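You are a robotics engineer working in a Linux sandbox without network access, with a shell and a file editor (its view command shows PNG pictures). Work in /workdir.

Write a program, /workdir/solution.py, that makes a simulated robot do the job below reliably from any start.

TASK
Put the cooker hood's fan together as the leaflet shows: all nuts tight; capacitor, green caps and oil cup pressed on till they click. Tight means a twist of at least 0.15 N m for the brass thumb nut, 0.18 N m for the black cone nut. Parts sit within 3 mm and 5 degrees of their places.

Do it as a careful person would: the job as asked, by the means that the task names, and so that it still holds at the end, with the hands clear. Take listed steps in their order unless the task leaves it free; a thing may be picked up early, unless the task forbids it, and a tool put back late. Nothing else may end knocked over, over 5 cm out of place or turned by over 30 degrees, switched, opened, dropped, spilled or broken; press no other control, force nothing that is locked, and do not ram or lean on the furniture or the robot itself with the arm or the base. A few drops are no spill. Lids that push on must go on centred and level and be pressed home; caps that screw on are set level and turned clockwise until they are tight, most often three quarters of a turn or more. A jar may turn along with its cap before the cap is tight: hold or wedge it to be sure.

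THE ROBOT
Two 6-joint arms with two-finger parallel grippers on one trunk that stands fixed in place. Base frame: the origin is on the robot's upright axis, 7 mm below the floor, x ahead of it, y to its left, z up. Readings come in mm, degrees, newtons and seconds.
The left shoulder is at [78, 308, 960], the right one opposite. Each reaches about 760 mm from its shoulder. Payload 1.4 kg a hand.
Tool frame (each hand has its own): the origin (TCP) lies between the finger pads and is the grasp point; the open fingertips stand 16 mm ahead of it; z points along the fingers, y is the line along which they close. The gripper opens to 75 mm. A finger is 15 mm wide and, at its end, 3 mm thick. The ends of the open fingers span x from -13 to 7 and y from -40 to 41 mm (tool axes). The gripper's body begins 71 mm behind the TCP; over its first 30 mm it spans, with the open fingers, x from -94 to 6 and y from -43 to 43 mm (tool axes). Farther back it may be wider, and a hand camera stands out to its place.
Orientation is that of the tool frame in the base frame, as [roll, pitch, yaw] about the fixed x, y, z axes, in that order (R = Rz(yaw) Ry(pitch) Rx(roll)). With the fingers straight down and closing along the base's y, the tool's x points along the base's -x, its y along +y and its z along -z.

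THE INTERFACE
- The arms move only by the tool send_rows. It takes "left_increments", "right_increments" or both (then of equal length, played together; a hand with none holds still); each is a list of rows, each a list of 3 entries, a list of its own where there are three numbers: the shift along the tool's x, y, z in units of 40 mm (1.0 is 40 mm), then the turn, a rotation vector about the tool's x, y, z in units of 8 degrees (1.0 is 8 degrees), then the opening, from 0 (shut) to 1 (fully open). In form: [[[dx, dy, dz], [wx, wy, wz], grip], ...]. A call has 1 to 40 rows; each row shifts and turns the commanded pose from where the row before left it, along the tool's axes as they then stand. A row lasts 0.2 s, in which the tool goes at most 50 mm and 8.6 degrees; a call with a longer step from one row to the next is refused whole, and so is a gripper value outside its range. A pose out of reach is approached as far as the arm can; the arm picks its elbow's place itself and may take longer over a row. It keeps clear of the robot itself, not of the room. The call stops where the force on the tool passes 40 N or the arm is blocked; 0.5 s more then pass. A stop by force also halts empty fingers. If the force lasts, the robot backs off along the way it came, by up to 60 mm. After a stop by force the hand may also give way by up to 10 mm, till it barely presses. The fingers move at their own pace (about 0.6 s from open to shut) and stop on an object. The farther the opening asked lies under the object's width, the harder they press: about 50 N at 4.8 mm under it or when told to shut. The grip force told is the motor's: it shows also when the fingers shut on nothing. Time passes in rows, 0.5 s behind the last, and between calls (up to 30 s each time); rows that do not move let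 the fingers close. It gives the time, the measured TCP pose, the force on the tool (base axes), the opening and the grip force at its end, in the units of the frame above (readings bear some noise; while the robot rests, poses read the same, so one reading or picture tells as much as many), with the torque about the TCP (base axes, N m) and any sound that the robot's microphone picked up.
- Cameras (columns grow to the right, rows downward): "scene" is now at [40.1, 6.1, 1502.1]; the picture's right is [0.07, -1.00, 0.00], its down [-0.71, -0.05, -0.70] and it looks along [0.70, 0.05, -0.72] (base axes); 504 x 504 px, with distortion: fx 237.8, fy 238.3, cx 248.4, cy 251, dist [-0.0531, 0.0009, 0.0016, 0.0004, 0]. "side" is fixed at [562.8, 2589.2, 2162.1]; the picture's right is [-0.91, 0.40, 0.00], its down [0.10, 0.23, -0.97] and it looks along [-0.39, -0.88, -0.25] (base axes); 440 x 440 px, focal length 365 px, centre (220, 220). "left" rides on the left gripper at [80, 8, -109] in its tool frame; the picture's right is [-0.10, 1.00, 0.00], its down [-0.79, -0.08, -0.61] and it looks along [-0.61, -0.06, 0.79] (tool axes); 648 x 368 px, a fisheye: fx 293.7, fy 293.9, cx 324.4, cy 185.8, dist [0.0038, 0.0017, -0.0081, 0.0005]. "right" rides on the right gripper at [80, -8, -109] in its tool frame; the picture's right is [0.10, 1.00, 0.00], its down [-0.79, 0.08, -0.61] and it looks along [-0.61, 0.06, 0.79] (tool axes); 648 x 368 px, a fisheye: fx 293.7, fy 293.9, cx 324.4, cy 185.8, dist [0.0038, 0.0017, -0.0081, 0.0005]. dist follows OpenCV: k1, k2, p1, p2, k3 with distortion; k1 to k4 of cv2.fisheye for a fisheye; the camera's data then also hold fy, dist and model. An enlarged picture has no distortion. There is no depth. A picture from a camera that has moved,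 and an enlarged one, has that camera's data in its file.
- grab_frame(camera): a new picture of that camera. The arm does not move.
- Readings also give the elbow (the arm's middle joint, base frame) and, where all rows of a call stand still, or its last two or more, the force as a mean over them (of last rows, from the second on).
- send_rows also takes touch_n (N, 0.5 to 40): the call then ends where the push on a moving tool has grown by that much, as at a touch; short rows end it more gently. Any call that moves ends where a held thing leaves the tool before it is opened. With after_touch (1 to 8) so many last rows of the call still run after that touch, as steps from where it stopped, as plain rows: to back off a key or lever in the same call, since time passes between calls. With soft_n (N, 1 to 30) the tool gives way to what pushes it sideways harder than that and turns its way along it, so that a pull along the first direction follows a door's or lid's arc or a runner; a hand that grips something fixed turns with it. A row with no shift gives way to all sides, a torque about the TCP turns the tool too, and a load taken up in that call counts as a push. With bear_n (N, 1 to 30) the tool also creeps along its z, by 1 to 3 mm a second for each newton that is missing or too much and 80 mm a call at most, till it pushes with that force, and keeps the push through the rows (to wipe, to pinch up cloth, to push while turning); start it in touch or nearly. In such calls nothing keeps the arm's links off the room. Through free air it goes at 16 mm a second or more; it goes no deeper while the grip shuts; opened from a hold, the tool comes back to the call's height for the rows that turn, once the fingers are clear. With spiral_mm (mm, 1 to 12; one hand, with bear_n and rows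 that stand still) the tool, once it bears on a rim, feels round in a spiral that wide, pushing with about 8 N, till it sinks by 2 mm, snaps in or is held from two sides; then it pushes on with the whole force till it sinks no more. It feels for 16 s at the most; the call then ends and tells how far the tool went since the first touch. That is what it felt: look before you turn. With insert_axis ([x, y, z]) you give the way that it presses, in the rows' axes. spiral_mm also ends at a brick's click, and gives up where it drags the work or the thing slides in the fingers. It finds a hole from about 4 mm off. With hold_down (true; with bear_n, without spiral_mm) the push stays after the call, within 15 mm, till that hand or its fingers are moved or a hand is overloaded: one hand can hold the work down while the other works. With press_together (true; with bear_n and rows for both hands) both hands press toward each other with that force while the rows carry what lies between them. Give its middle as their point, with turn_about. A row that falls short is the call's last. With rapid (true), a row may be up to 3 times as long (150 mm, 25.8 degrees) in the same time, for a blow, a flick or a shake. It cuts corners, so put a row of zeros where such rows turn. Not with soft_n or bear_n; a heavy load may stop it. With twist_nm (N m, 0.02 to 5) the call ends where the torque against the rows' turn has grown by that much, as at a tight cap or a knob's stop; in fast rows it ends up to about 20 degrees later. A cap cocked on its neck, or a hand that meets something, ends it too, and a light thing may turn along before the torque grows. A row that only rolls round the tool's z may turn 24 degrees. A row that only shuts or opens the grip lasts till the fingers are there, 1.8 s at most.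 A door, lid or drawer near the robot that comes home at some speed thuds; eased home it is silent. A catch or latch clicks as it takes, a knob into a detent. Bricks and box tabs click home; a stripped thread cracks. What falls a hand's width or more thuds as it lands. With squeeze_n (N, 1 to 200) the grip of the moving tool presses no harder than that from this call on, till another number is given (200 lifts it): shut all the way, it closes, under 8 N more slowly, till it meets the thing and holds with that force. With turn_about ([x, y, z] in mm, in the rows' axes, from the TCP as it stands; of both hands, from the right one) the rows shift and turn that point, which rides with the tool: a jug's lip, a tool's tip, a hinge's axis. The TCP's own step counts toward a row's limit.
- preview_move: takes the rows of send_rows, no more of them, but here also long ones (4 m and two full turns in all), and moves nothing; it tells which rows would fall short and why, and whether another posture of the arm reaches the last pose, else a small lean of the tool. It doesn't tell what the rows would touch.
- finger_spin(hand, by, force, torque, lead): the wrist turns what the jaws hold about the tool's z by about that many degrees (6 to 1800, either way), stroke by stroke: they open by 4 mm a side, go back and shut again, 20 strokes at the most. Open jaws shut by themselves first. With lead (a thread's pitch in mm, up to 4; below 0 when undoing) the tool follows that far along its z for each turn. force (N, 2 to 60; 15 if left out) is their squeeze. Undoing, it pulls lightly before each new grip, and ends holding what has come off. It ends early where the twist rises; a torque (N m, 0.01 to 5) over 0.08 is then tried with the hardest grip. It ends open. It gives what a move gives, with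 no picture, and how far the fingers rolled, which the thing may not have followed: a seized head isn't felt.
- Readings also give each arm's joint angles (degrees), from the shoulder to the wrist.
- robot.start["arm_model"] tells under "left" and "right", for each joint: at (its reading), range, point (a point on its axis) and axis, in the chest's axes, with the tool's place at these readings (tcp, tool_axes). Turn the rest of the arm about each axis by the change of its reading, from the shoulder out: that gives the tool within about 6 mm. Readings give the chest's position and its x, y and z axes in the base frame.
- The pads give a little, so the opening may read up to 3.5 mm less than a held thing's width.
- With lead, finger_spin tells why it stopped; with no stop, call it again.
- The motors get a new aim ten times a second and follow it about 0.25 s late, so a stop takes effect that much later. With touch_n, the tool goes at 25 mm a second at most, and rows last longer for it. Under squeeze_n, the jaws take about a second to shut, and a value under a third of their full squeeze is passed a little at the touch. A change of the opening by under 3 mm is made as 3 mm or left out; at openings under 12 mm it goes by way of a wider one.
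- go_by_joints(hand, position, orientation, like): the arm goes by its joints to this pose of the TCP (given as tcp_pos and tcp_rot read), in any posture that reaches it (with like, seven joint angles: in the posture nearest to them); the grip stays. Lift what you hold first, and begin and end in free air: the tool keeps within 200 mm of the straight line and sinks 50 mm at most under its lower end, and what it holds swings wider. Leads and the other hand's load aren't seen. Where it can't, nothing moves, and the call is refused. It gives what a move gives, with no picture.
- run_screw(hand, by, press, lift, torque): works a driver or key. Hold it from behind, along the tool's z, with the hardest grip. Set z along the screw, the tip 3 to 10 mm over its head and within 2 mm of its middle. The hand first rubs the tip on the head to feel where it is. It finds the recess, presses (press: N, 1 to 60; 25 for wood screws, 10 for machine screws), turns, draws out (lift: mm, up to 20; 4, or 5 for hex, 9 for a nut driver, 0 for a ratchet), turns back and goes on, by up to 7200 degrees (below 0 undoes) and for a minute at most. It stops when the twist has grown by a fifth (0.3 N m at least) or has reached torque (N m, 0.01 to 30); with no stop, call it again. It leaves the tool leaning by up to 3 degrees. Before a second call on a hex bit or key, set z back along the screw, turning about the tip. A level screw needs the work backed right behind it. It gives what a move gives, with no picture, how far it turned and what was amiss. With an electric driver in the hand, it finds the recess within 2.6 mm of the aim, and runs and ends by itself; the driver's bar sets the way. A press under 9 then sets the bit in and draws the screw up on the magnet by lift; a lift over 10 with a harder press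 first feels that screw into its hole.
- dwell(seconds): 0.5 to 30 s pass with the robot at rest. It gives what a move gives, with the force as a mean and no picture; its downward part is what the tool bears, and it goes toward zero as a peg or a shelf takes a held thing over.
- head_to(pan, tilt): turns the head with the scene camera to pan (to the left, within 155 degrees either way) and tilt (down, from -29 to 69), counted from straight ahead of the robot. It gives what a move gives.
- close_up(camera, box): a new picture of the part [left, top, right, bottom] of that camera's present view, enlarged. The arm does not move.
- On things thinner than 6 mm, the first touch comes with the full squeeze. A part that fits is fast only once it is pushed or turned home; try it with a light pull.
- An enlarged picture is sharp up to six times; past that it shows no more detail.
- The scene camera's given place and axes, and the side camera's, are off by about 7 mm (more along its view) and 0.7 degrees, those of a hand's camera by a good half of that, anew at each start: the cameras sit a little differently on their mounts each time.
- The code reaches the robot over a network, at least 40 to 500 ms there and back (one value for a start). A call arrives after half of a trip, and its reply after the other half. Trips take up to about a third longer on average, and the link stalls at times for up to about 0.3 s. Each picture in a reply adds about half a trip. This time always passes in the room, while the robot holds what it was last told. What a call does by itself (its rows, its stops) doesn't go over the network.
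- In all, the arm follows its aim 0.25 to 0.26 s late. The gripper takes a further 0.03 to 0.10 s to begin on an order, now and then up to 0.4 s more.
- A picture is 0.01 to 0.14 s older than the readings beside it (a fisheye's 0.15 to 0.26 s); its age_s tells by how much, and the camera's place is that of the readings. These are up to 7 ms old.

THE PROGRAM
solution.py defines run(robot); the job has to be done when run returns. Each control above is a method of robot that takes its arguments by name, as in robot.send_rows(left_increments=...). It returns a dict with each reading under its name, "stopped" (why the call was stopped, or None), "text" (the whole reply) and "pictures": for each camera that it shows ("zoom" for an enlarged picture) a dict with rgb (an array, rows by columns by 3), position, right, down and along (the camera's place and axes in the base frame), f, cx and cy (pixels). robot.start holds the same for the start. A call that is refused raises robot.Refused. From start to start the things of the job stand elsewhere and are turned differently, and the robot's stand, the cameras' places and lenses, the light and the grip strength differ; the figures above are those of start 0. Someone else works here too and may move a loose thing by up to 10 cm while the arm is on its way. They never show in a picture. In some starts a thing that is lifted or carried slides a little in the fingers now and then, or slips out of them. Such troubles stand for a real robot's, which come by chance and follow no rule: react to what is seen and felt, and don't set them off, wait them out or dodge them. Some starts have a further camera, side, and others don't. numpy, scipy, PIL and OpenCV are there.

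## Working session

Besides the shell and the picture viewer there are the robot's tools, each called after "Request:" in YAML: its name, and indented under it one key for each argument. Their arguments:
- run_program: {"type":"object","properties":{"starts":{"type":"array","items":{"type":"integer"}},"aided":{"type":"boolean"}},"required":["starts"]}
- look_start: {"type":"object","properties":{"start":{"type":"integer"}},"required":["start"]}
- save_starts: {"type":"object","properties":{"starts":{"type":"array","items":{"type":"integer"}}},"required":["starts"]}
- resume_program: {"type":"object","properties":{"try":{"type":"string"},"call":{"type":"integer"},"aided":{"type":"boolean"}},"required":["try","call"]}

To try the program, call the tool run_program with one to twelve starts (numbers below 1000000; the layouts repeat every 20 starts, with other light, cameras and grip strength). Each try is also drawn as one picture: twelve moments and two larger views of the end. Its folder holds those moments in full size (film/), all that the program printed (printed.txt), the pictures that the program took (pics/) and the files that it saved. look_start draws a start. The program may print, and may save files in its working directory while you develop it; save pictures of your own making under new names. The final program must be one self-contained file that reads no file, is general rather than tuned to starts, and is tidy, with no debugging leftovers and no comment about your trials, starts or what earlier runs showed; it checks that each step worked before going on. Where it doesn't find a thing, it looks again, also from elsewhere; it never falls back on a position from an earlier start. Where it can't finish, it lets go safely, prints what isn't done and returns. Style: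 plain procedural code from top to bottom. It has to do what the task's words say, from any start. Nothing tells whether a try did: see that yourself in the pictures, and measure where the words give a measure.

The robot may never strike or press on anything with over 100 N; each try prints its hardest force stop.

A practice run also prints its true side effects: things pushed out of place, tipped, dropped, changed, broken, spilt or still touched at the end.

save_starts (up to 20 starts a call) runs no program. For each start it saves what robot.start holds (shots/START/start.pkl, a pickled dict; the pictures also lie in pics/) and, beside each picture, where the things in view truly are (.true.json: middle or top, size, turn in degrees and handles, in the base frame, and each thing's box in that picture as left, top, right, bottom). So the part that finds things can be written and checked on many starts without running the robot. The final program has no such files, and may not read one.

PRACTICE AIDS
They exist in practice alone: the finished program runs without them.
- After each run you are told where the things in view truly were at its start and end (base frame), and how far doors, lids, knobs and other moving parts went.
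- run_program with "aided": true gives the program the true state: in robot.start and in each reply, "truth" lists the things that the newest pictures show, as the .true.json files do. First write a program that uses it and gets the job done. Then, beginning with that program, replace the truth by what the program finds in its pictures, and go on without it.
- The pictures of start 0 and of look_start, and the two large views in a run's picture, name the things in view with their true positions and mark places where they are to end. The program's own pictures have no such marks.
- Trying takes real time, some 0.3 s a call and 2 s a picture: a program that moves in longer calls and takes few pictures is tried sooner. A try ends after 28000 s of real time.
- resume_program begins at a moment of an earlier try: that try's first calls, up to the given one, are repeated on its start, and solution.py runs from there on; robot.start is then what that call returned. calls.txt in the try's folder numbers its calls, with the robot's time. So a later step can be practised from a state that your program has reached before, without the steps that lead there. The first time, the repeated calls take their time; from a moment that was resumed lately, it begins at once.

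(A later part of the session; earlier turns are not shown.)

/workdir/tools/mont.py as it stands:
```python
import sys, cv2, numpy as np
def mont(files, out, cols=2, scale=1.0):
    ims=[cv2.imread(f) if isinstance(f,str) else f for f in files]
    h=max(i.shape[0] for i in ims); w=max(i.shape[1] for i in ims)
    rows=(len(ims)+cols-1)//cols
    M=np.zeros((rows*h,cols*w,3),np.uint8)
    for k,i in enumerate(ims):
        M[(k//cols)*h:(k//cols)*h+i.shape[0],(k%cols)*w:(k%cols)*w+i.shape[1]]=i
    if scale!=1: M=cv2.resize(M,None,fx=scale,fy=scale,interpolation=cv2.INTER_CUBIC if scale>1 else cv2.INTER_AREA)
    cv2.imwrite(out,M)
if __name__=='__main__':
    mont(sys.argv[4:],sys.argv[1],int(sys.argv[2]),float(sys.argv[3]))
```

View /workdir/tmp/a.png

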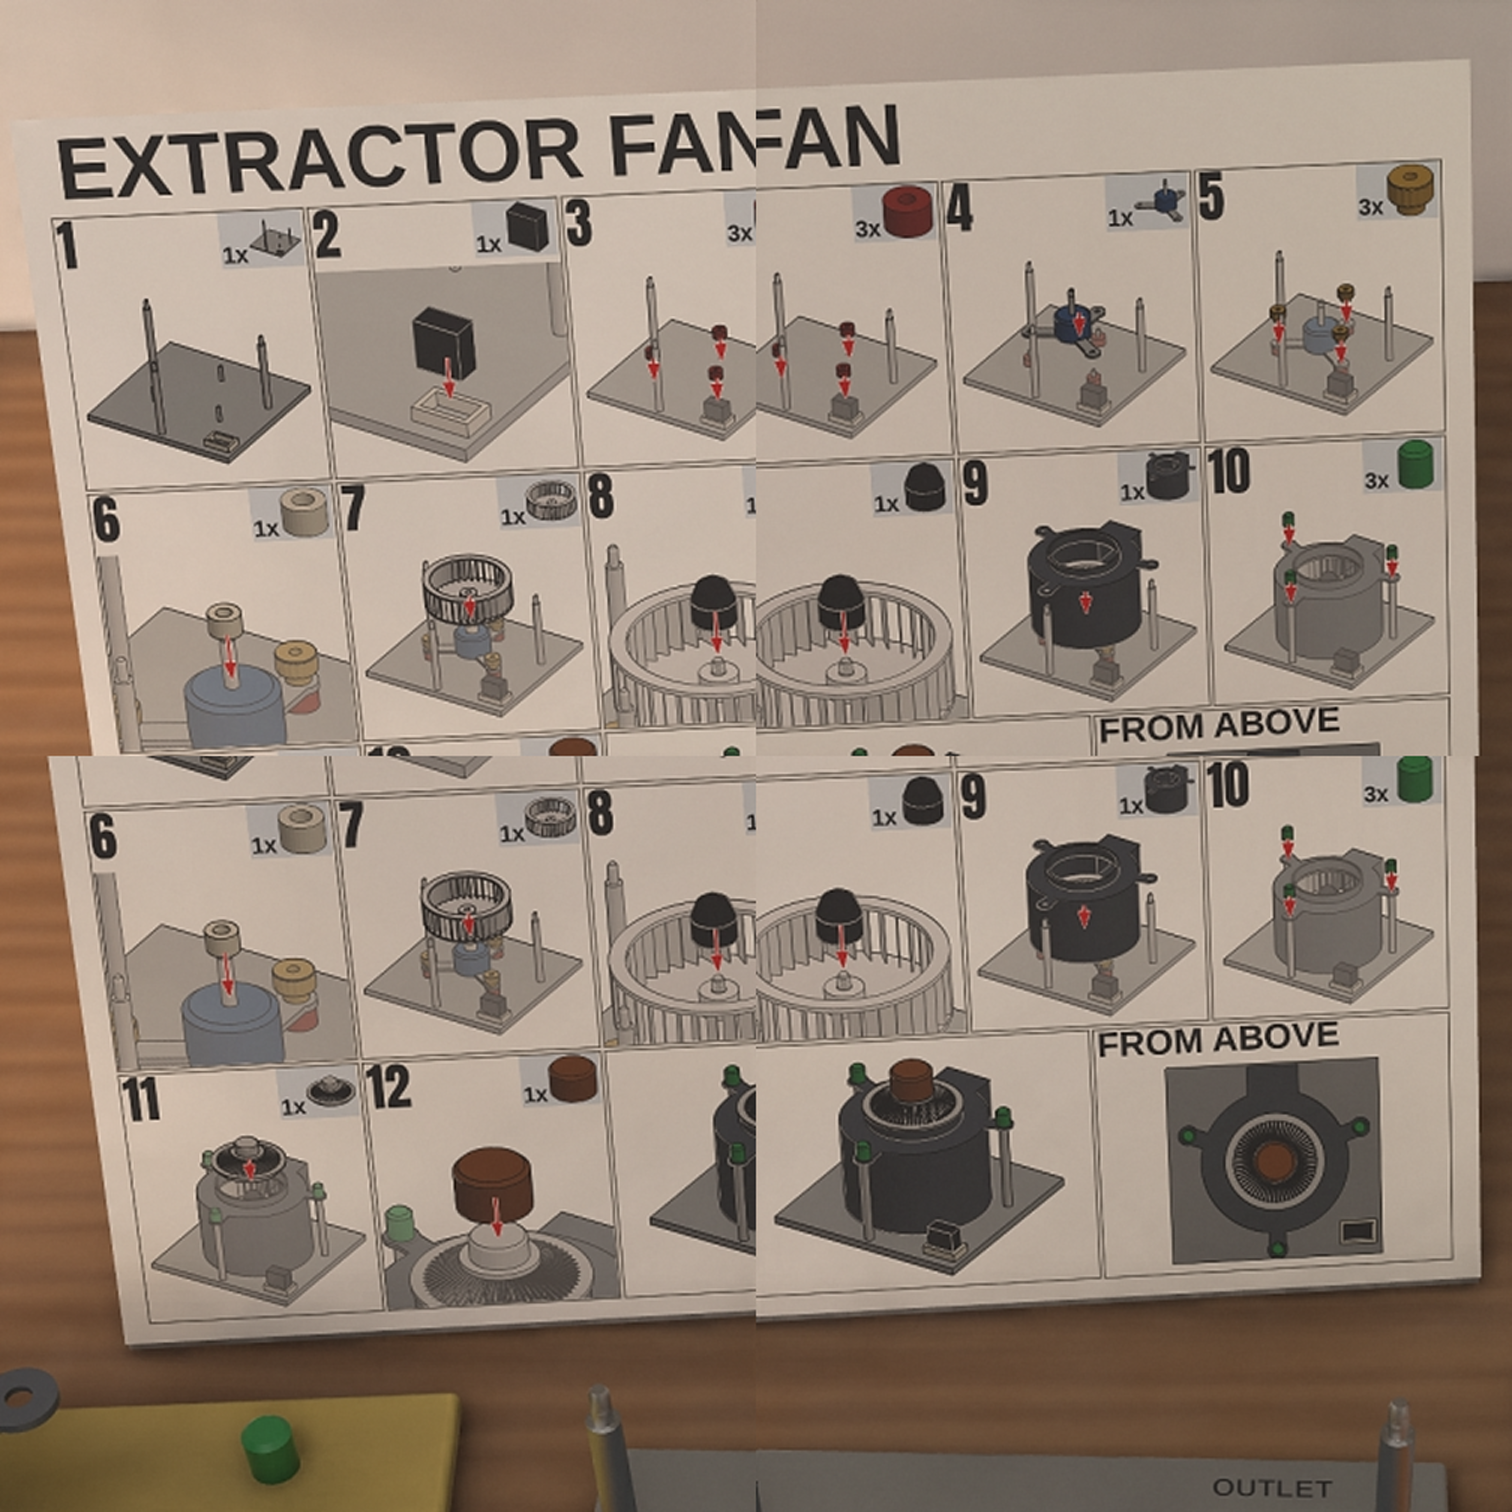

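View /workdir/tmp/b.png

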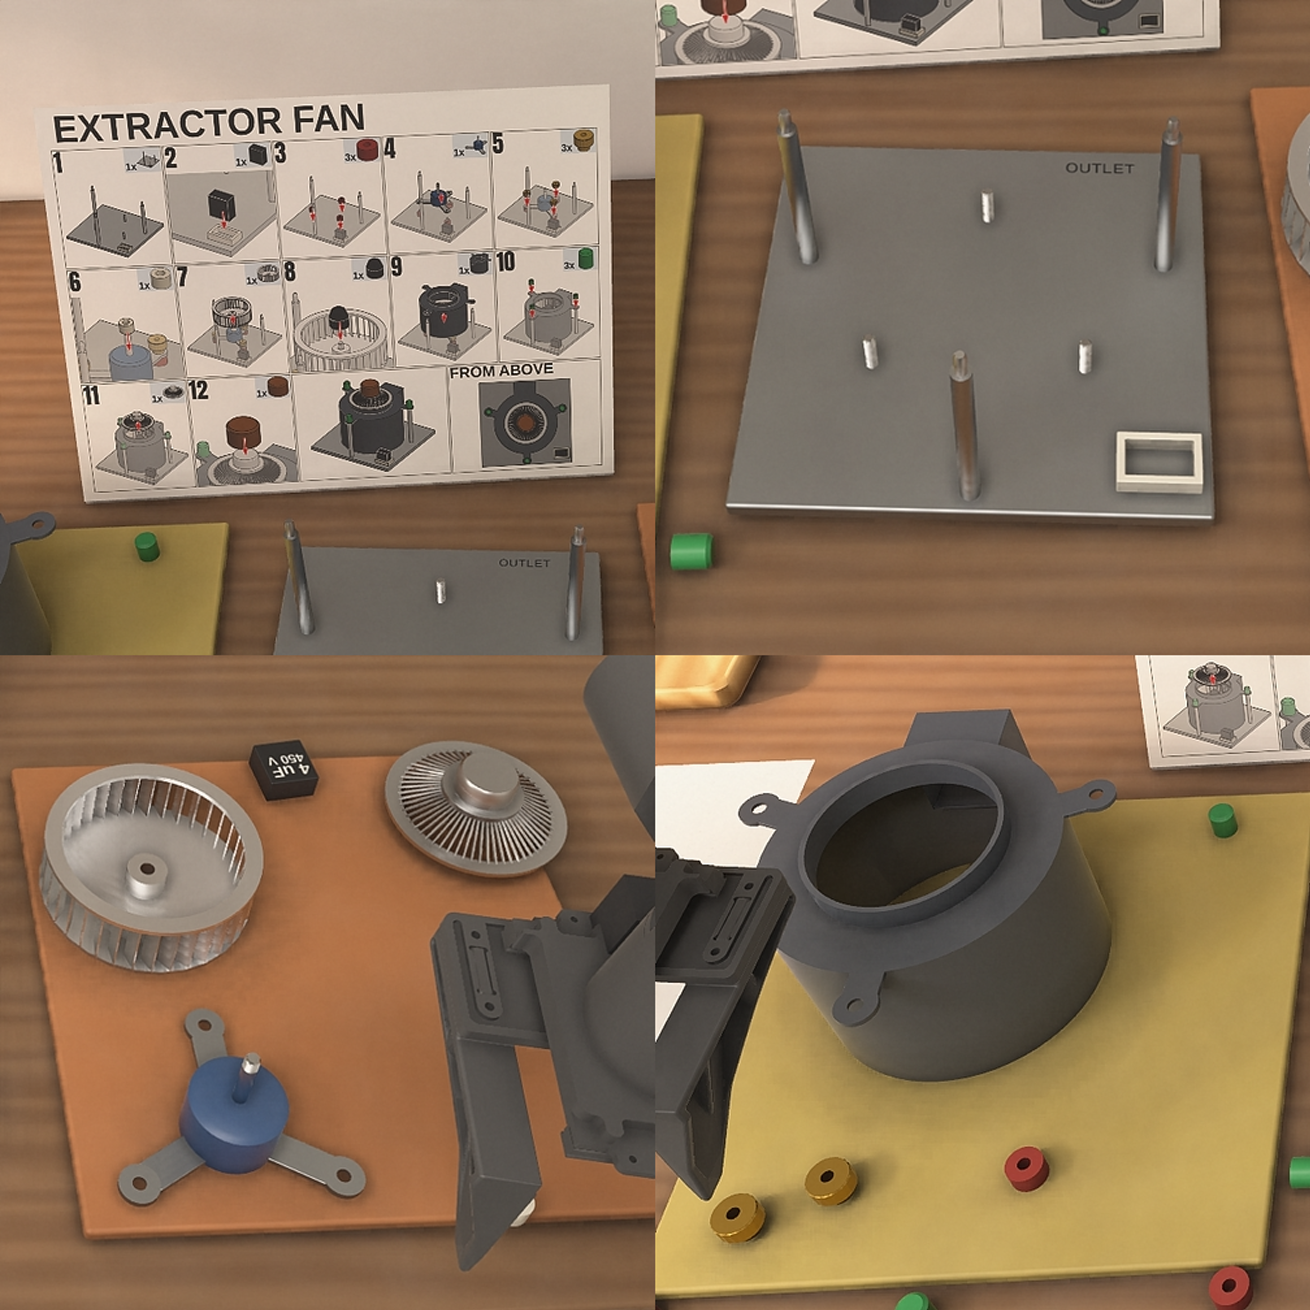

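```bash
cd /workdir; cat > tools/truths.py <<'EOF'
import json,glob,pickle,collections
def truth(s):
    T={}
    for f in glob.glob(f'/workdir/shots/{s}/pics/*.true.json'):
        for t in json.load(open(f))['things']:
            T[(t['name'],tuple(t.get('centre',t.get('top',[0]))))]=t
    return [T[k] for k in sorted(T)]
if __name__=='__main__':
    by=collections.defaultdict(list)
    for s in range(20):
        for t in truth(s): by[t['name']].append((s,t))
    for n,l in by.items():
        print('==',n,set(tuple(t['size']) for s,t in l), set(k for s,t in l for k in t))
        print('; '.join(f"{s}:{int(t['centre'][0])},{int(t['centre'][1])},{int(t['foot_top_z'][0])} y{int(t['yaw'])}"+(f" T{t['tilt']}" if t['tilt'] else '') for s,t in l))
EOF
python3 tools/truths.py
```

```text
== black cone nut {(28.0, 28.0, 30.0)} {'name', 'box', 'foot_top_z', 'tilt', 'yaw', 'size', 'centre'}
0:416,-430,745 y-109 T28; 1:398,-374,760 y111; 2:522,-96,743 y-18; 3:411,-518,747 y-64 T27; 4:427,-154,757 y32; 5:333,-290,749 y166; 6:518,-283,744 y15; 7:502,-536,729 y-41 T29; 8:434,-187,741 y-92; 9:385,-254,734 y-118; 10:359,-369,758 y-56; 11:526,-392,745 y108; 12:446,-315,747 y-58; 13:526,-516,755 y174; 14:516,-139,741 y-23; 15:392,-197,748 y-151; 16:441,-246,759 y71; 17:391,-400,753 y-88; 18:305,-207,742 y-145; 19:469,-287,733 y-168 T90
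== brass thumb nut {(23.0, 23.0, 18.0)} {'name', 'box', 'foot_top_z', 'tilt', 'yaw', 'size', 'centre'}
0:357,481,757 y-172; 0:380,442,757 y92; 0:444,562,747 y-107; 1:355,365,760 y-87; 1:369,481,760 y-84; 1:413,540,750 y91; 2:392,624,733 y-51; 2:476,436,743 y-39; 2:584,440,743 y-74; 3:324,345,759 y-129; 3:343,275,759 y-24; 3:387,481,749 y109; 4:274,619,757 y-78; 4:284,568,757 y-78; 4:295,517,757 y-78; 5:236,436,749 y-82; 5:259,539,739 y-57; 5:297,469,749 y-120; 6:256,577,734 y87; 6:282,425,744 y-48; 6:355,365,744 y156; 7:462,437,730 y-92 T11; 7:474,350,742 y131; 7:531,453,732 y-22; 8:392,641,741 y137; 8:406,507,741 y-91; 8:407,559,741 y-91; 9:348,589,734 y-74; 9:359,471,744 y-85; 9:364,419,744 y-85; 10:430,456,758 y-138; 10:479,266,758 y158; 10:526,368,758 y86; 11:452,291,745 y-156; 11:467,459,735 y-9; 11:505,381,745 y171; 12:272,606,757 y-168; 12:305,648,747 y36; 12:338,533,757 y42; 13:417,346,755 y83; 13:427,278,755 y-97; 13:428,397,755 y-64; 14:295,687,731 y-17 T180; 14:306,557,741 y61; 14:399,679,731 y11; 15:295,652,746 y103 T13; 15:319,501,758 y165; 15:389,652,758 y-62; 16:459,453,759 y-92; 16:460,609,749 y100; 16:461,545,759 y25; 17:406,295,753 y-93; 17:417,245,753 y-167; 17:496,458,743 y72; 18:230,706,752 y-36; 18:251,623,752 y-83; 18:253,541,752 y33; 19:296,693,737 y-96; 19:306,616,747 y117; 19:312,537,747 y-84
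== fan back plate {(232.0, 222.0, 130.0)} {'name', 'box', 'foot_top_z', 'tilt', 'yaw', 'size', 'centre'}
0:544,72,747 y-88; 1:546,50,750 y-85; 2:557,152,733 y-89; 3:517,-14,749 y-86; 4:502,215,747 y-79; 5:427,80,739 y100; 6:511,121,734 y-76; 7:581,-62,732 y-99; 8:521,174,731 y179; 9:541,111,734 y-90; 10:537,-28,748 y-100; 11:542,-40,735 y-99; 12:522,198,747 y13; 13:554,-70,745 y-97; 14:447,201,731 y-82; 15:542,205,748 y-81; 16:614,119,749 y176; 17:567,-41,743 y-99; 18:454,269,742 y-82; 19:535,235,737 y-83
== fan housing {(209.0, 219.0, 122.0)} {'name', 'box', 'foot_top_z', 'tilt', 'yaw', 'size', 'centre'}
0:526,424,757 y-84; 1:519,390,760 y-87; 2:534,592,743 y-177; 3:513,323,759 y-88; 4:454,565,757 y-78; 5:444,504,749 y4; 6:474,523,744 y101; 7:621,288,742 y-94; 8:577,561,741 y75; 9:517,486,744 y-97; 10:689,355,758 y-175; 11:649,368,745 y-91; 12:556,573,757 y-164; 13:618,368,755 y-44; 14:590,589,741 y88; 15:483,510,758 y-81; 16:644,496,759 y129; 17:572,301,753 y-93; 18:520,657,752 y74; 19:494,618,747 y-106
== fan impeller {(128.0, 128.0, 42.0)} {'name', 'box', 'foot_top_z', 'tilt', 'yaw', 'size', 'centre'}
0:618,-148,757 y107; 1:596,-145,760 y7; 2:639,-59,743 y-102; 3:585,-257,759 y-90; 4:626,11,757 y-78; 5:547,-102,749 y-83; 6:613,-70,744 y-74; 7:629,-284,742 y-94; 8:581,-54,741 y15; 9:639,-119,744 y-86; 10:585,-270,758 y-171; 11:616,-272,745 y-94; 12:645,-14,757 y-78; 13:556,-304,755 y160; 14:589,-17,741 y-85; 15:651,-73,758 y109; 16:605,-143,759 y167; 17:597,-275,753 y-95; 18:540,47,752 y-83; 19:572,-3,747 y-117
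== fan motor {(129.0, 115.0, 73.0)} {'name', 'box', 'foot_top_z', 'tilt', 'yaw', 'size', 'centre'}
0:473,-179,757 y-84; 1:381,-194,760 y-93; 2:390,-98,743 y30; 3:366,-259,759 y54; 4:458,-35,757 y-78; 5:375,-165,749 y-81; 6:456,-117,744 y-166; 7:464,-303,742 y-45; 8:419,-76,741 y-92; 9:466,-127,744 y175; 10:352,-245,758 y23; 11:435,-270,745 y13; 12:458,-152,757 y-170; 13:347,-257,755 y58; 14:409,-7,741 y-84; 15:455,-21,758 y163; 16:401,-122,759 y14; 17:422,-271,753 y-95; 18:324,7,752 y-86; 19:393,-27,747 y17
== grease guard {(110.0, 110.0, 42.0)} {'name', 'box', 'foot_top_z', 'tilt', 'yaw', 'size', 'centre'}
0:686,-360,757 y-135; 1:700,-364,746 y108 T10; 2:709,-239,743 y132; 3:682,-461,745 y36 T8; 4:704,-120,757 y97; 5:663,-328,736 y-171 T8; 6:722,-310,730 y-110 T8; 7:619,-484,742 y102; 8:492,-326,729 y82 T10; 9:661,-324,744 y-145; 10:576,-464,758 y-131; 11:647,-471,745 y-7; 12:737,-208,752 y-54 T4; 13:621,-527,741 y84 T9; 14:609,-186,741 y-85; 15:692,-259,742 y-118 T10; 16:704,-336,745 y17 T8; 17:634,-476,753 y118; 18:613,-183,737 y-9 T10; 19:659,-233,733 y150 T10
== green push cap {(16.0, 16.0, 18.0)} {'name', 'box', 'foot_top_z', 'tilt', 'yaw', 'size', 'centre'}
0:320,377,747 y121; 0:408,195,745 y5 T90; 0:638,298,757 y-145; 1:314,340,750 y-44; 1:316,409,750 y28; 1:622,241,760 y83; 2:400,319,743 y-104; 2:424,401,743 y93; 2:650,370,743 y34; 3:340,223,759 y-105; 3:359,174,759 y123; 3:605,174,759 y-16; 4:365,369,757 y94; 4:452,433,757 y53; 4:479,338,747 y-5 T180; 5:323,278,749 y114; 5:450,292,749 y19; 5:581,257,737 y89 T90; 6:262,234,734 y159; 6:488,359,744 y142; 6:566,349,744 y-141; 7:408,183,732 y53; 7:453,199,742 y-71; 7:673,107,742 y95; 8:366,584,731 y47; 8:484,355,741 y-91; 8:676,329,741 y-121; 9:320,385,734 y-125; 9:338,239,734 y159; 9:539,317,744 y-95; 10:447,221,758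 y50; 10:519,242,758 y-13; 10:616,182,758 y-125; 11:559,222,745 y119; 11:623,193,745 y93; 11:729,198,745 y121; 12:371,423,757 y146; 12:389,351,757 y-106; 12:595,407,757 y154; 13:522,143,755 y-169; 13:569,70,743 y170 T89; 13:594,152,755 y127; 14:296,357,731 y1; 14:461,350,741 y-177; 14:490,433,741 y13; 15:294,431,748 y-29; 15:528,344,744 y-160 T90; 15:650,402,746 y82 T90; 16:420,423,749 y72; 16:449,312,759 y-84; 16:704,272,759 y51; 17:370,341,743 y-8; 17:443,118,753 y88; 17:676,120,753 y-163; 18:277,409,752 y3; 18:311,420,752 y-61; 18:539,455,752 y-75; 19:283,372,737 y-54; 19:554,441,747 y-61; 19:607,435,747 y167
== rubber mount {(20.0, 20.0, 12.0)} {'name', 'box', 'foot_top_z', 'tilt', 'yaw', 'size', 'centre'}
0:308,516,747 y102; 0:342,222,747 y-1; 0:396,344,757 y98; 1:379,311,760 y169; 1:432,223,760 y62; 1:612,204,760 y41; 2:378,271,733 y160; 2:433,353,743 y-106; 2:536,435,743 y45; 3:314,131,745 y-85 T90; 3:433,464,749 y95; 3:494,131,759 y179; 4:278,372,747 y106; 4:292,313,747 y-115; 4:305,464,757 y-78; 5:179,528,739 y58; 5:275,390,749 y38; 5:293,225,749 y-69; 6:281,481,744 y30; 6:325,294,744 y155; 6:513,301,744 y-32; 7:417,285,728 y85 T90; 7:423,113,742 y141; 7:475,286,742 y176; 8:364,300,731 y-126; 8:405,453,741 y-91; 8:630,329,741 y-10; 9:369,365,744 y-85; 9:481,274,744 y2; 9:627,320,744 y33; 10:362,135,748 y-99; 10:366,193,745 y65 T38; 10:530,327,758 y-158; 11:469,191,745 y-40; 11:469,246,745 y125; 11:488,137,745 y-62; 12:294,382,747 y-114; 12:347,664,747 y31; 12:429,432,757 y71; 13:361,113,745 y-29; 13:420,224,755 y-97; 13:501,76,742 y172 T90; 14:367,482,741 y-116; 14:407,401,741 y37; 14:601,394,741 y-27; 15:335,452,758 y-81; 15:342,405,758 y-81; 15:488,371,758 y83; 16:410,255,749 y-114; 16:457,399,759 y-92; 16:656,293,759 y126; 17:362,275,743 y147; 17:406,455,743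 y-132; 17:524,168,753 y116; 18:237,305,742 y-124; 18:267,734,742 y107; 18:296,470,752 y-146; 19:337,486,747 y85; 19:378,400,747 y-87; 19:538,383,747 y-26
== white shaft spacer {(18.0, 18.0, 12.0)} {'name', 'box', 'foot_top_z', 'tilt', 'yaw', 'size', 'centre'}
0:420,-320,757 y-28; 1:400,-452,750 y-110; 2:522,-152,743 y67; 3:578,-346,759 y101; 4:415,-289,747 y-166; 5:399,-352,749 y-63; 6:585,-364,734 y141; 7:360,-454,730 y-75 T33; 8:494,-171,741 y177; 9:395,-361,734 y28; 10:301,-373,748 y27; 11:445,-374,745 y137; 12:373,26,747 y-135; 13:529,-458,755 y73; 14:335,-115,731 y165; 15:485,-141,758 y131; 16:456,-335,759 y109; 17:487,-376,753 y-165; 18:396,-169,752 y45; 19:351,-198,734 y-86 T90
```

```bash
cd /workdir; python3 - <<'EOF'
import cv2,sys
sys.path.insert(0,'tools')
from mont import mont
ims=[cv2.imread(f'shots/{s}/pics/000_scene.png')[150:400,40:470] for s in range(20)]
mont(ims,'tmp/a.png',4,1.0)
EOF
```

```text
(no output)
```

View /workdir/tmp/a.png

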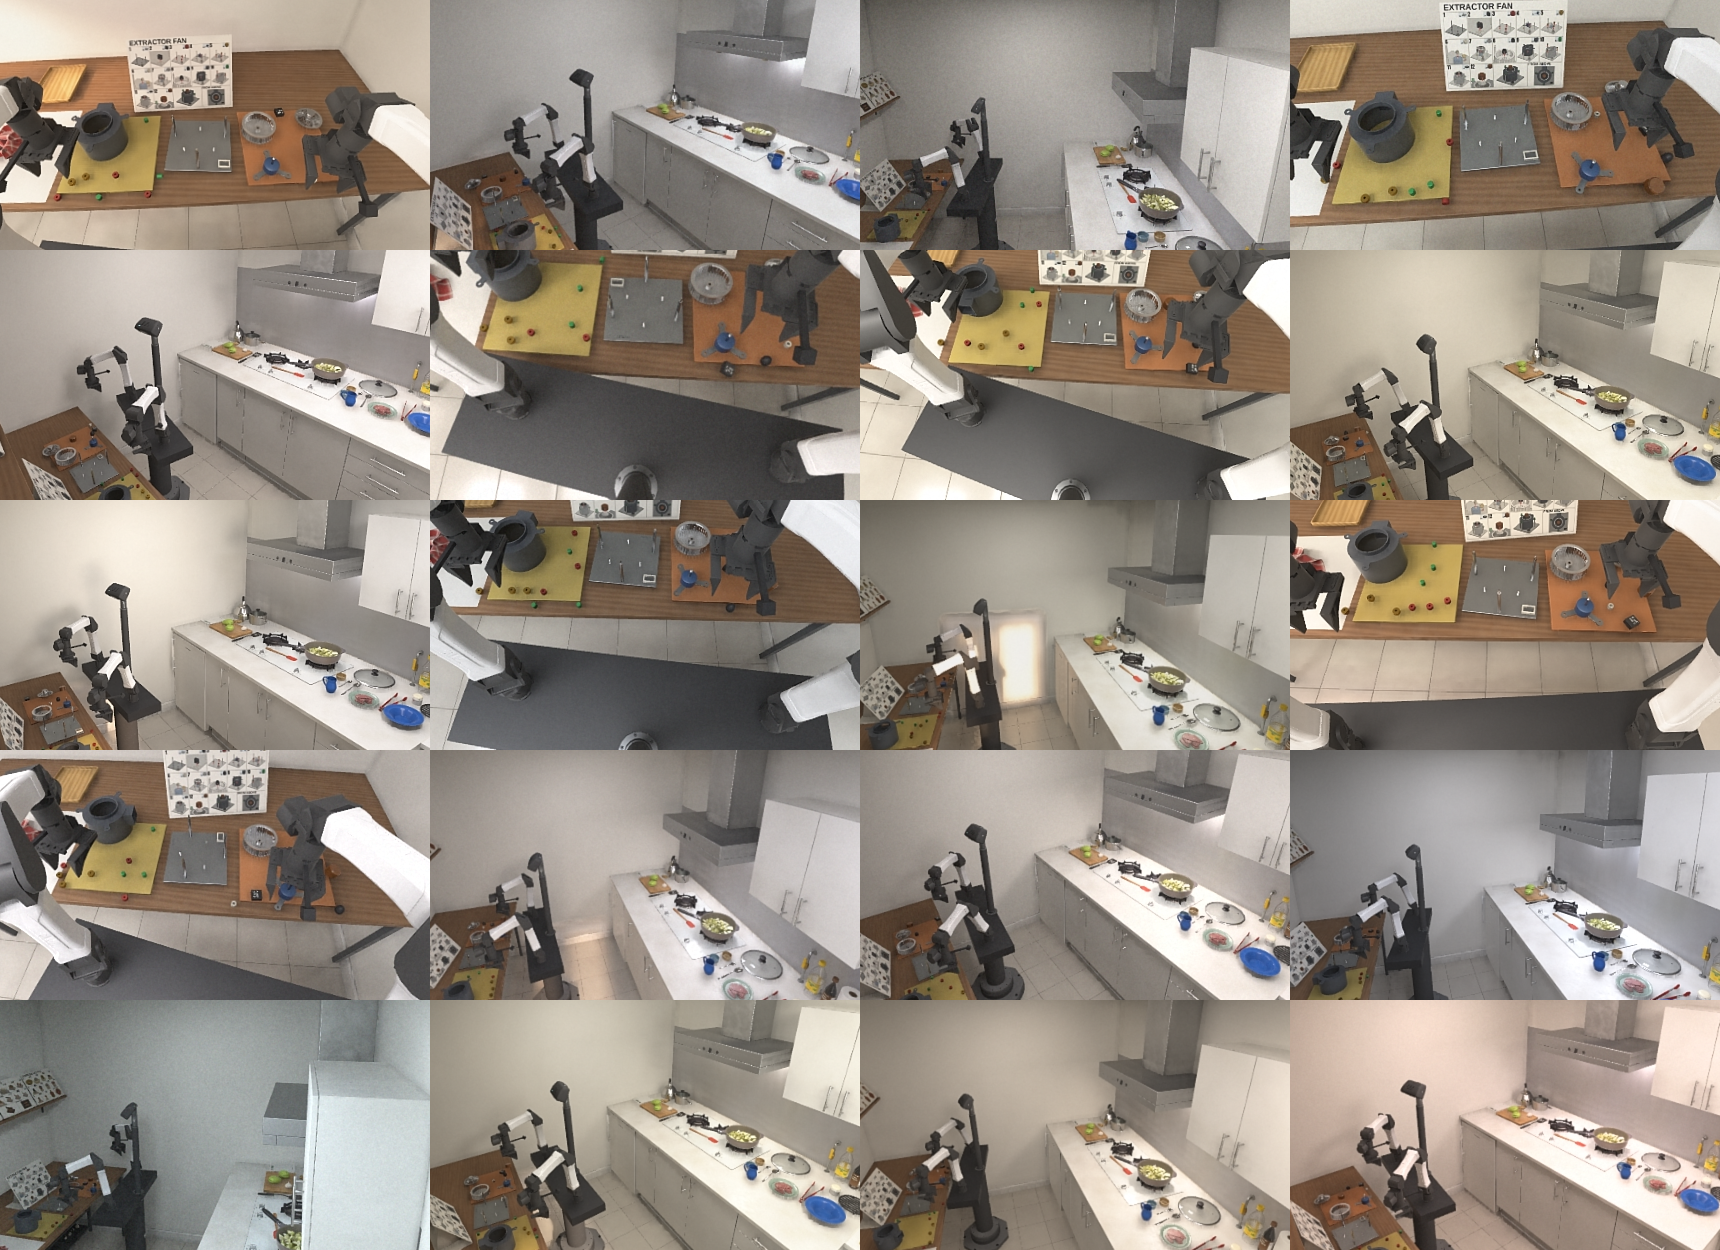

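```bash
cd /workdir; python3 - <<'EOF'
import pickle,numpy as np
for s in range(20):
    d=pickle.load(open(f'shots/{s}/start.pkl','rb'))
    print(s,d.get('head pan, tilt'),d['left_tcp_pos'],d['right_tcp_pos'],d['chest position'],{k:(np.round(v['position']).tolist(),v['rgb'].shape[:2],v['f']) for k,v in d['pictures'].items() if k in('scene','side')})
EOF
ls shots/1/pics; cat shots/1/pics/000_scene.json; cat shots/1/pics/000_side.json
```

```text
0 [4.1, 45.8] [292.4, 413.1, 966.4] [300.9, -257.7, 965.8] [-0.1, -0.0, 960.1] {'scene': ([40.0, 6.0, 1502.0], (504, 504), 237.8), 'side': ([563.0, 2589.0, 2162.0], (440, 440), 365.3)}
1 None [293.3, 415.5, 966.7] [326.5, -224.3, 968.7] [0.1, 0.0, 960.1] {'scene': ([655.0, 1704.0, 1951.0], (504, 504), 288.1), 'side': ([-913.0, 2379.0, 2007.0], (440, 440), 286.9)}
2 None [261.1, 467.2, 997.1] [331.8, -517.9, 955.4] [0.1, 0.0, 960.0] {'scene': ([-753.0, 2432.0, 2228.0], (504, 504), 316.3), 'side': ([764.0, 1689.0, 2138.0], (440, 440), 254.9)}
3 [-2.3, 50.3] [300.5, 389.6, 966.5] [344.0, -312.5, 968.6] [-0.1, -0.1, 960.2] {'scene': ([36.0, -3.0, 1495.0], (504, 504), 280.1), 'side': ([728.0, 1678.0, 1936.0], (440, 440), 250.3)}
4 None [236.8, 492.8, 1026.0] [280.7, -429.5, 963.6] [-0.0, -0.0, 960.0] {'scene': ([610.0, 1737.0, 2126.0], (504, 504), 295.6), 'side': ([-2018.0, 2347.0, 2308.0], (440, 440), 392.0)}
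5 [12.7, 68.8] [289.9, 426.5, 1010.4] [280.7, -180.1, 1007.0] [-0.0, -0.0, 960.0] {'scene': ([11.0, 13.0, 1472.0], (504, 504), 268.7), 'side': ([403.0, 1696.0, 2303.0], (440, 440), 261.7)}
6 [18.0, 64.0] [262.8, 463.3, 953.2] [298.0, -148.6, 1003.1] [0.1, -0.1, 960.1] {'scene': ([16.0, 20.0, 1478.0], (504, 504), 238.7), 'side': ([258.0, 1766.0, 2169.0], (440, 440), 255.9)}
7 None [307.4, 369.1, 948.6] [346.3, -332.4, 951.5] [-0.0, -0.0, 960.0] {'scene': ([869.0, 2004.0, 2288.0], (504, 504), 340.0), 'side': ([47.0, 2361.0, 2288.0], (440, 440), 279.8)}
8 None [327.8, 523.5, 954.5] [294.1, -156.0, 1015.3] [-0.1, -0.1, 960.0] {'scene': ([1039.0, 2505.0, 2317.0], (504, 504), 400.2), 'side': ([-13.0, 2542.0, 2217.0], (440, 440), 281.6)}
9 [6.8, 64.4] [278.3, 433.1, 952.2] [290.2, -165.3, 1006.0] [-0.0, 0.2, 959.9] {'scene': ([18.0, 8.0, 1477.0], (504, 504), 249.5), 'side': ([823.0, 1540.0, 2242.0], (440, 440), 267.4)}
10 None [300.8, 388.2, 985.8] [315.8, -239.4, 966.3] [0.0, 0.0, 960.0] {'scene': ([58.0, 2114.0, 2076.0], (504, 504), 265.4), 'side': ([760.0, 1766.0, 2075.0], (440, 440), 252.3)}
11 [-1.9, 57.8] [302.1, 382.3, 954.5] [361.5, -317.4, 955.0] [0.0, 0.0, 960.1] {'scene': ([28.0, -2.0, 1485.0], (504, 504), 272.6), 'side': ([964.0, 1547.0, 1904.0], (440, 440), 250.9)}
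12 [16.2, 53.2] [246.5, 477.5, 963.4] [319.4, -95.8, 967.8] [-0.1, -0.1, 960.0] {'scene': ([30.0, 22.0, 1491.0], (504, 504), 243.0), 'side': ([170.0, 1923.0, 2214.0], (440, 440), 248.0)}
13 None [311.9, 355.0, 963.6] [266.0, -293.4, 963.5] [-0.0, -0.1, 960.0] {'scene': ([61.0, 1983.0, 2349.0], (504, 504), 260.9), 'side': ([1256.0, 2301.0, 2037.0], (440, 440), 361.8)}
14 None [304.3, 545.6, 953.9] [250.4, -102.6, 1019.0] [0.1, 0.1, 960.2] {'scene': ([343.0, 1943.0, 2313.0], (504, 504), 297.9), 'side': ([-386.0, 2138.0, 2314.0], (440, 440), 221.6)}
15 None [254.4, 472.0, 964.5] [320.1, -104.9, 966.9] [-0.2, -0.1, 959.9] {'scene': ([-374.0, 2131.0, 2000.0], (504, 504), 268.1), 'side': ([-1155.0, 2027.0, 2001.0], (440, 440), 212.6)}
16 None [273.6, 444.3, 967.5] [250.4, -480.7, 993.1] [0.1, -0.0, 960.1] {'scene': ([-1079.0, 2879.0, 2351.0], (504, 504), 411.0), 'side': ([986.0, 2570.0, 2351.0], (440, 440), 357.5)}
17 None [301.4, 387.4, 962.3] [303.0, -254.5, 999.6] [-0.1, 0.1, 960.0] {'scene': ([588.0, 1726.0, 2251.0], (504, 504), 284.8), 'side': ([-869.0, 1993.0, 2310.0], (440, 440), 218.9)}
18 None [200.4, 515.0, 991.5] [270.4, -43.7, 962.1] [0.2, 0.1, 960.1] {'scene': ([-484.0, 2170.0, 2323.0], (504, 504), 263.6), 'side': ([254.0, 1993.0, 2322.0], (440, 440), 259.6)}
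19 None [248.0, 481.4, 955.0] [258.7, -76.1, 1016.3] [0.1, -0.1, 960.0] {'scene': ([722.0, 2134.0, 2307.0], (504, 504), 345.9), 'side': ([-1015.0, 2450.0, 2308.0], (440, 440), 284.6)}
000_left.json
000_left.png
000_left.true.json
000_right.json
000_right.png
000_right.true.json
000_scene.json
000_scene.png
000_scene.true.json
000_side.json
000_side.png
000_side.true.json
{"position": [655.2, 1704.4, 1950.9], "right": [-0.8442, 0.5361, 0.0], "down": [0.1632, 0.2571, -0.9525], "along": [-0.5106, -0.8041, -0.3045], "f": 288.1, "cx": 248.4, "cy": 251.0, "fy": 288.7, "dist": [-0.0531, 0.0009, 0.0016, 0.0004, 0], "model": "radial", "age_s": 0.133}{"position": [-913.2, 2379.0, 2006.6], "right": [-0.9966, -0.0823, 0.0], "down": [-0.0113, 0.1367, -0.9905], "along": [0.0816, -0.9872, -0.1372], "f": 286.9, "cx": 220.0, "cy": 220.0, "age_s": 0.127}
```

```bash
cd /workdir; cat > solution.py <<'EOF'
import numpy as np, time, pickle, os, sys
from scipy.spatial.transform import Rotation as Rot
def run(robot):
    print(os.getcwd(), sys.version, os.cpu_count(), [m for m in dir(robot) if not m.startswith('_')])
    def show(r,tag):
        print(tag, r['clock'], r['right_tcp_pos'], r['right_tcp_rot'], r['right_contact_force'], r['right_wrist_torque'], r['right_joint angles'], r['right_width'], r['stopped'], list(r['pictures']), round(time.time()-t0,1))
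    t0=time.time()
    show(robot.start,'start')
    r=robot.send_rows(right_increments=[[[0,0,0],[0,0,0],1]]*2); show(r,'zero'); print(r['text'])
    r=robot.send_rows(right_increments=[[[-0.5,0,0],[0,0,0],1]]*5); show(r,'x+100'); print(r['text'])
    for i in range(3):
        r=robot.send_rows(right_increments=[[[0,0,0],[0,0,0],1]]*2); show(r,'zero')
    for i in range(6):
        r=robot.send_rows(right_increments=[[[0,1/40,0],[0,0,0],1]]); show(r,'y+1')
    for i in range(10):
        r=robot.send_rows(right_increments=[[[0,-1/40,0],[0,0,0],1]]); show(r,'y-1')
    for i in range(8):
        r=robot.send_rows(right_increments=[[[0,0,-1/40],[0,0,0],1]]); show(r,'z+1')
    for i in range(8):
        r=robot.send_rows(right_increments=[[[1/40,0,0],[0,0,0],1]]); show(r,'x-1')
    r=robot.send_rows(right_increments=[[[-0.25,0.8,0],[0,0,0],1]]*10); show(r,'to plate')
    r=robot.grab_frame(camera='right'); print(r['text'], list(r), time.time()-t0)
    for box in ([162,20,486,204],[0,0,648,368],[270,100,378,161],[450,50,612,142],[224,0,424,200]):
        r=robot.close_up(camera='right',box=box); print(r['text'],{k: (v if k != 'rgb' else v.shape) for k, v in r['pictures']['zoom'].items()}, time.time()-t0)
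        print([t['name'] for t in r.get('truth',[])])
    r=robot.send_rows(right_increments=[[[0,0,0],[0,0,0],0.27]]); show(r,'grip')
    r=robot.close_up(camera='right',box=[243,120,405,212])
    r=robot.send_rows(right_increments=[[[0,0,0],[0,0,0],0.0]]); show(r,'grip')
    r=robot.close_up(camera='right',box=[243,120,405,212])
    r=robot.preview_move(right_increments=[[[-10,0,0],[0,0,0],0.0]]); print(r)
    r=robot.dwell(seconds=0.5); show(r,'dwell')
    r=robot.go_by_joints(hand='right',position=[400,-250,950],orientation=[180,0,180]); show(r,'gbj'); print(r['text'])
EOF
```

```text
(no output)
```

Request:
run_program:
  starts: [0]
  aided: true

```text
start 0: the program ran to its end; ended at 49 s after 51 calls; force stops 0; side effects: none; picture: runs/003_start0/film.png
truly, at the start (base frame, mm): fan back plate middle [544.0, 72.0, 812.0], turned -88.0 degrees; fan motor middle [473.0, -179.0, 794.0], turned -84.0 degrees; rubber mount middle [342.0, 222.0, 753.0], turned -1.0 degrees; rubber mount middle [308.0, 516.0, 753.0], turned 102.0 degrees; rubber mount middle [396.0, 344.0, 763.0], turned 98.0 degrees; white shaft spacer middle [420.0, -320.0, 763.0], turned -28.0 degrees; fan impeller middle [618.0, -148.0, 778.0], turned 107.0 degrees; fan housing middle [526.0, 424.0, 818.0], turned -84.0 degrees; grease guard middle [686.0, -360.0, 778.0], turned -135.0 degrees; brass thumb nut middle [357.0, 481.0, 766.0], turned -172.0 degrees; brass thumb nut middle [444.0, 562.0, 756.0], turned -107.0 degrees; brass thumb nut middle [380.0, 442.0, 766.0], turned 92.0 degrees; black cone nut middle [416.0, -430.0, 767.0], turned -109.0 degrees; green push cap middle [408.0, 195.0, 755.0], turned 5.0 degrees; green push cap middle [638.0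, 298.0, 766.0], turned -145.0 degrees; green push cap middle [320.0, 377.0, 756.0], turned 121.0 degrees
truly, at the end (base frame, mm): fan back plate middle [544.0, 72.0, 812.0], turned -88.0 degrees; fan motor middle [473.0, -179.0, 794.0], turned -84.0 degrees; rubber mount middle [342.0, 222.0, 753.0], turned -1.0 degrees; rubber mount middle [308.0, 516.0, 753.0], turned 102.0 degrees; rubber mount middle [396.0, 344.0, 763.0], turned 98.0 degrees; white shaft spacer middle [420.0, -320.0, 763.0], turned -28.0 degrees; fan impeller middle [618.0, -148.0, 778.0], turned 107.0 degrees; fan housing middle [526.0, 424.0, 818.0], turned -84.0 degrees; grease guard middle [686.0, -360.0, 778.0], turned -135.0 degrees; brass thumb nut middle [357.0, 481.0, 766.0], turned -172.0 degrees; brass thumb nut middle [444.0, 562.0, 756.0], turned -107.0 degrees; brass thumb nut middle [380.0, 442.0, 766.0], turned 92.0 degrees; black cone nut middle [416.0, -430.0, 767.0], turned -109.0 degrees; green push cap middle [408.0, 195.0, 755.0], turned 5.0 degrees; green push cap middle [638.0, 298.0, 766.0], turned -145.0 degrees; green push cap middle [320.0, 377.0, 756.0], turned 121.0 degrees
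0]}, {'name': 'fan impeller', 'centre': [618.0, -148.0, 778.0], 'size': [128.0, 128.0, 42.0], 'yaw': 107.0, 'tilt': 0, 'foot_top_z': [757.0, 799.0]}, {'name': 'fan housing', 'centre': [526.0, 424.0, 818.0], 'size': [209.0, 219.0, 122.0], 'yaw': -84.0, 'tilt': 0, 'foot_top_z': [757.0, 879.0]}, {'name': 'grease guard', 'centre': [686.0, -360.0, 778.0], 'size': [110.0, 110.0, 42.0], 'yaw': -135.0, 'tilt': 0, 'foot_top_z': [757.0, 799.0]}, {'name': 'brass thumb nut', 'centre': [357.0, 481.0, 766.0], 'size': [23.0, 23.0, 18.0], 'yaw': -172.0, 'tilt': 0, 'foot_top_z': [757.0, 775.0]}, {'name': 'brass thumb nut', 'centre': [444.0, 562.0, 756.0], 'size': [23.0, 23.0, 18.0], 'yaw': -107.0, 'tilt': 0, 'foot_top_z': [747.0, 765.0]}, {'name': 'brass thumb nut', 'centre': [380.0, 442.0, 766.0], 'size': [23.0, 23.0, 18.0], 'yaw': 92.0, 'tilt': 0, 'foot_top_z': [757.0, 775.0]}, {'name': 'black cone nut', 'centre': [416.0, -430.0, 767.0], 'size': [28.0, 28.0, 30.0], 'yaw': -109.0, 'tilt': 28, 'foot_top_z': [745.0, 788.0]}, {'name': 'green push cap', 'centre': [408.0, 195.0, 755.0], 'size': [16.0, 16.0, 18.0], 'yaw': 5.0, 'tilt': 90, 'foot_top_z': [745.0, 765.0]}, {'name': 'green push cap', 'centre': [638.0, 298.0, 766.0], 'size': [16.0, 16.0, 18.0], 'yaw': -145.0, 'tilt': 0, 'foot_top_z': [757.0, 775.0]}, {'name': 'green push cap', 'centre': [320.0, 377.0, 756.0], 'size': [16.0, 16.0, 18.0], 'yaw': 121.0, 'tilt': 0, 'foot_top_z': [747.0, 765.0]}], 'pictures': {}}
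dwell 47.5 [427.0, -139.7, 978.5] [179.1, 1.8, -178.8] [-4.4, -0.6, -1.6] [0.02, -0.07, 0.05] [21.3, 39.2, 0.0, 51.9, 86.9, 89.7, 20.2] 0.0 None [] 28.2
gbj 48.8 [395.7, -250.5, 947.2] [-179.5, -2.7, 177.8] [4.4, 1.0, 2.0] [-0.01, 0.03, -0.04] [7.2, 27.5, 0.0, 78.3, 76.9, 90.0, 9.3] 0.0 None [] 28.9
clock: 48.8
left_tcp_pos: [292.3, 413.0, 966.4]
left_tcp_rot: [-179.4, -1.0, -179.4]
left_contact_force: [1.2, -1.0, 0.1]
left_wrist_torque: [-0.04, 0.03, 0.0]
left_width: 75.0
left_gripper_force: 0.1
left_joint angles: [-22.4, 6.9, 0.0, 100.6, 73.7, 89.8, -21.8]
left_elbow: [107.9, 320.0, 1221.8]
right_tcp_pos: [395.7, -250.5, 947.2]
right_tcp_rot: [-179.5, -2.7, 177.8]
right_contact_force: [4.4, 1.0, 2.0]
right_wrist_torque: [-0.01, 0.03, -0.04]
right_width: 0.0
right_gripper_force: 38.7
right_joint angles: [7.2, 27.5, 0.0, 78.3, 76.9, 90.0, 9.3]
right_elbow: [200.9, -282.1, 1194.1]
chest position: [-0.1, -0.0, 960.1]
chest axes: [[1.0, -0.0001, 0.0], [0.0001, 1.0, 0.0], [0.0, 0.0, 1.0]]
head pan, tilt: [4.1, 45.8]
```

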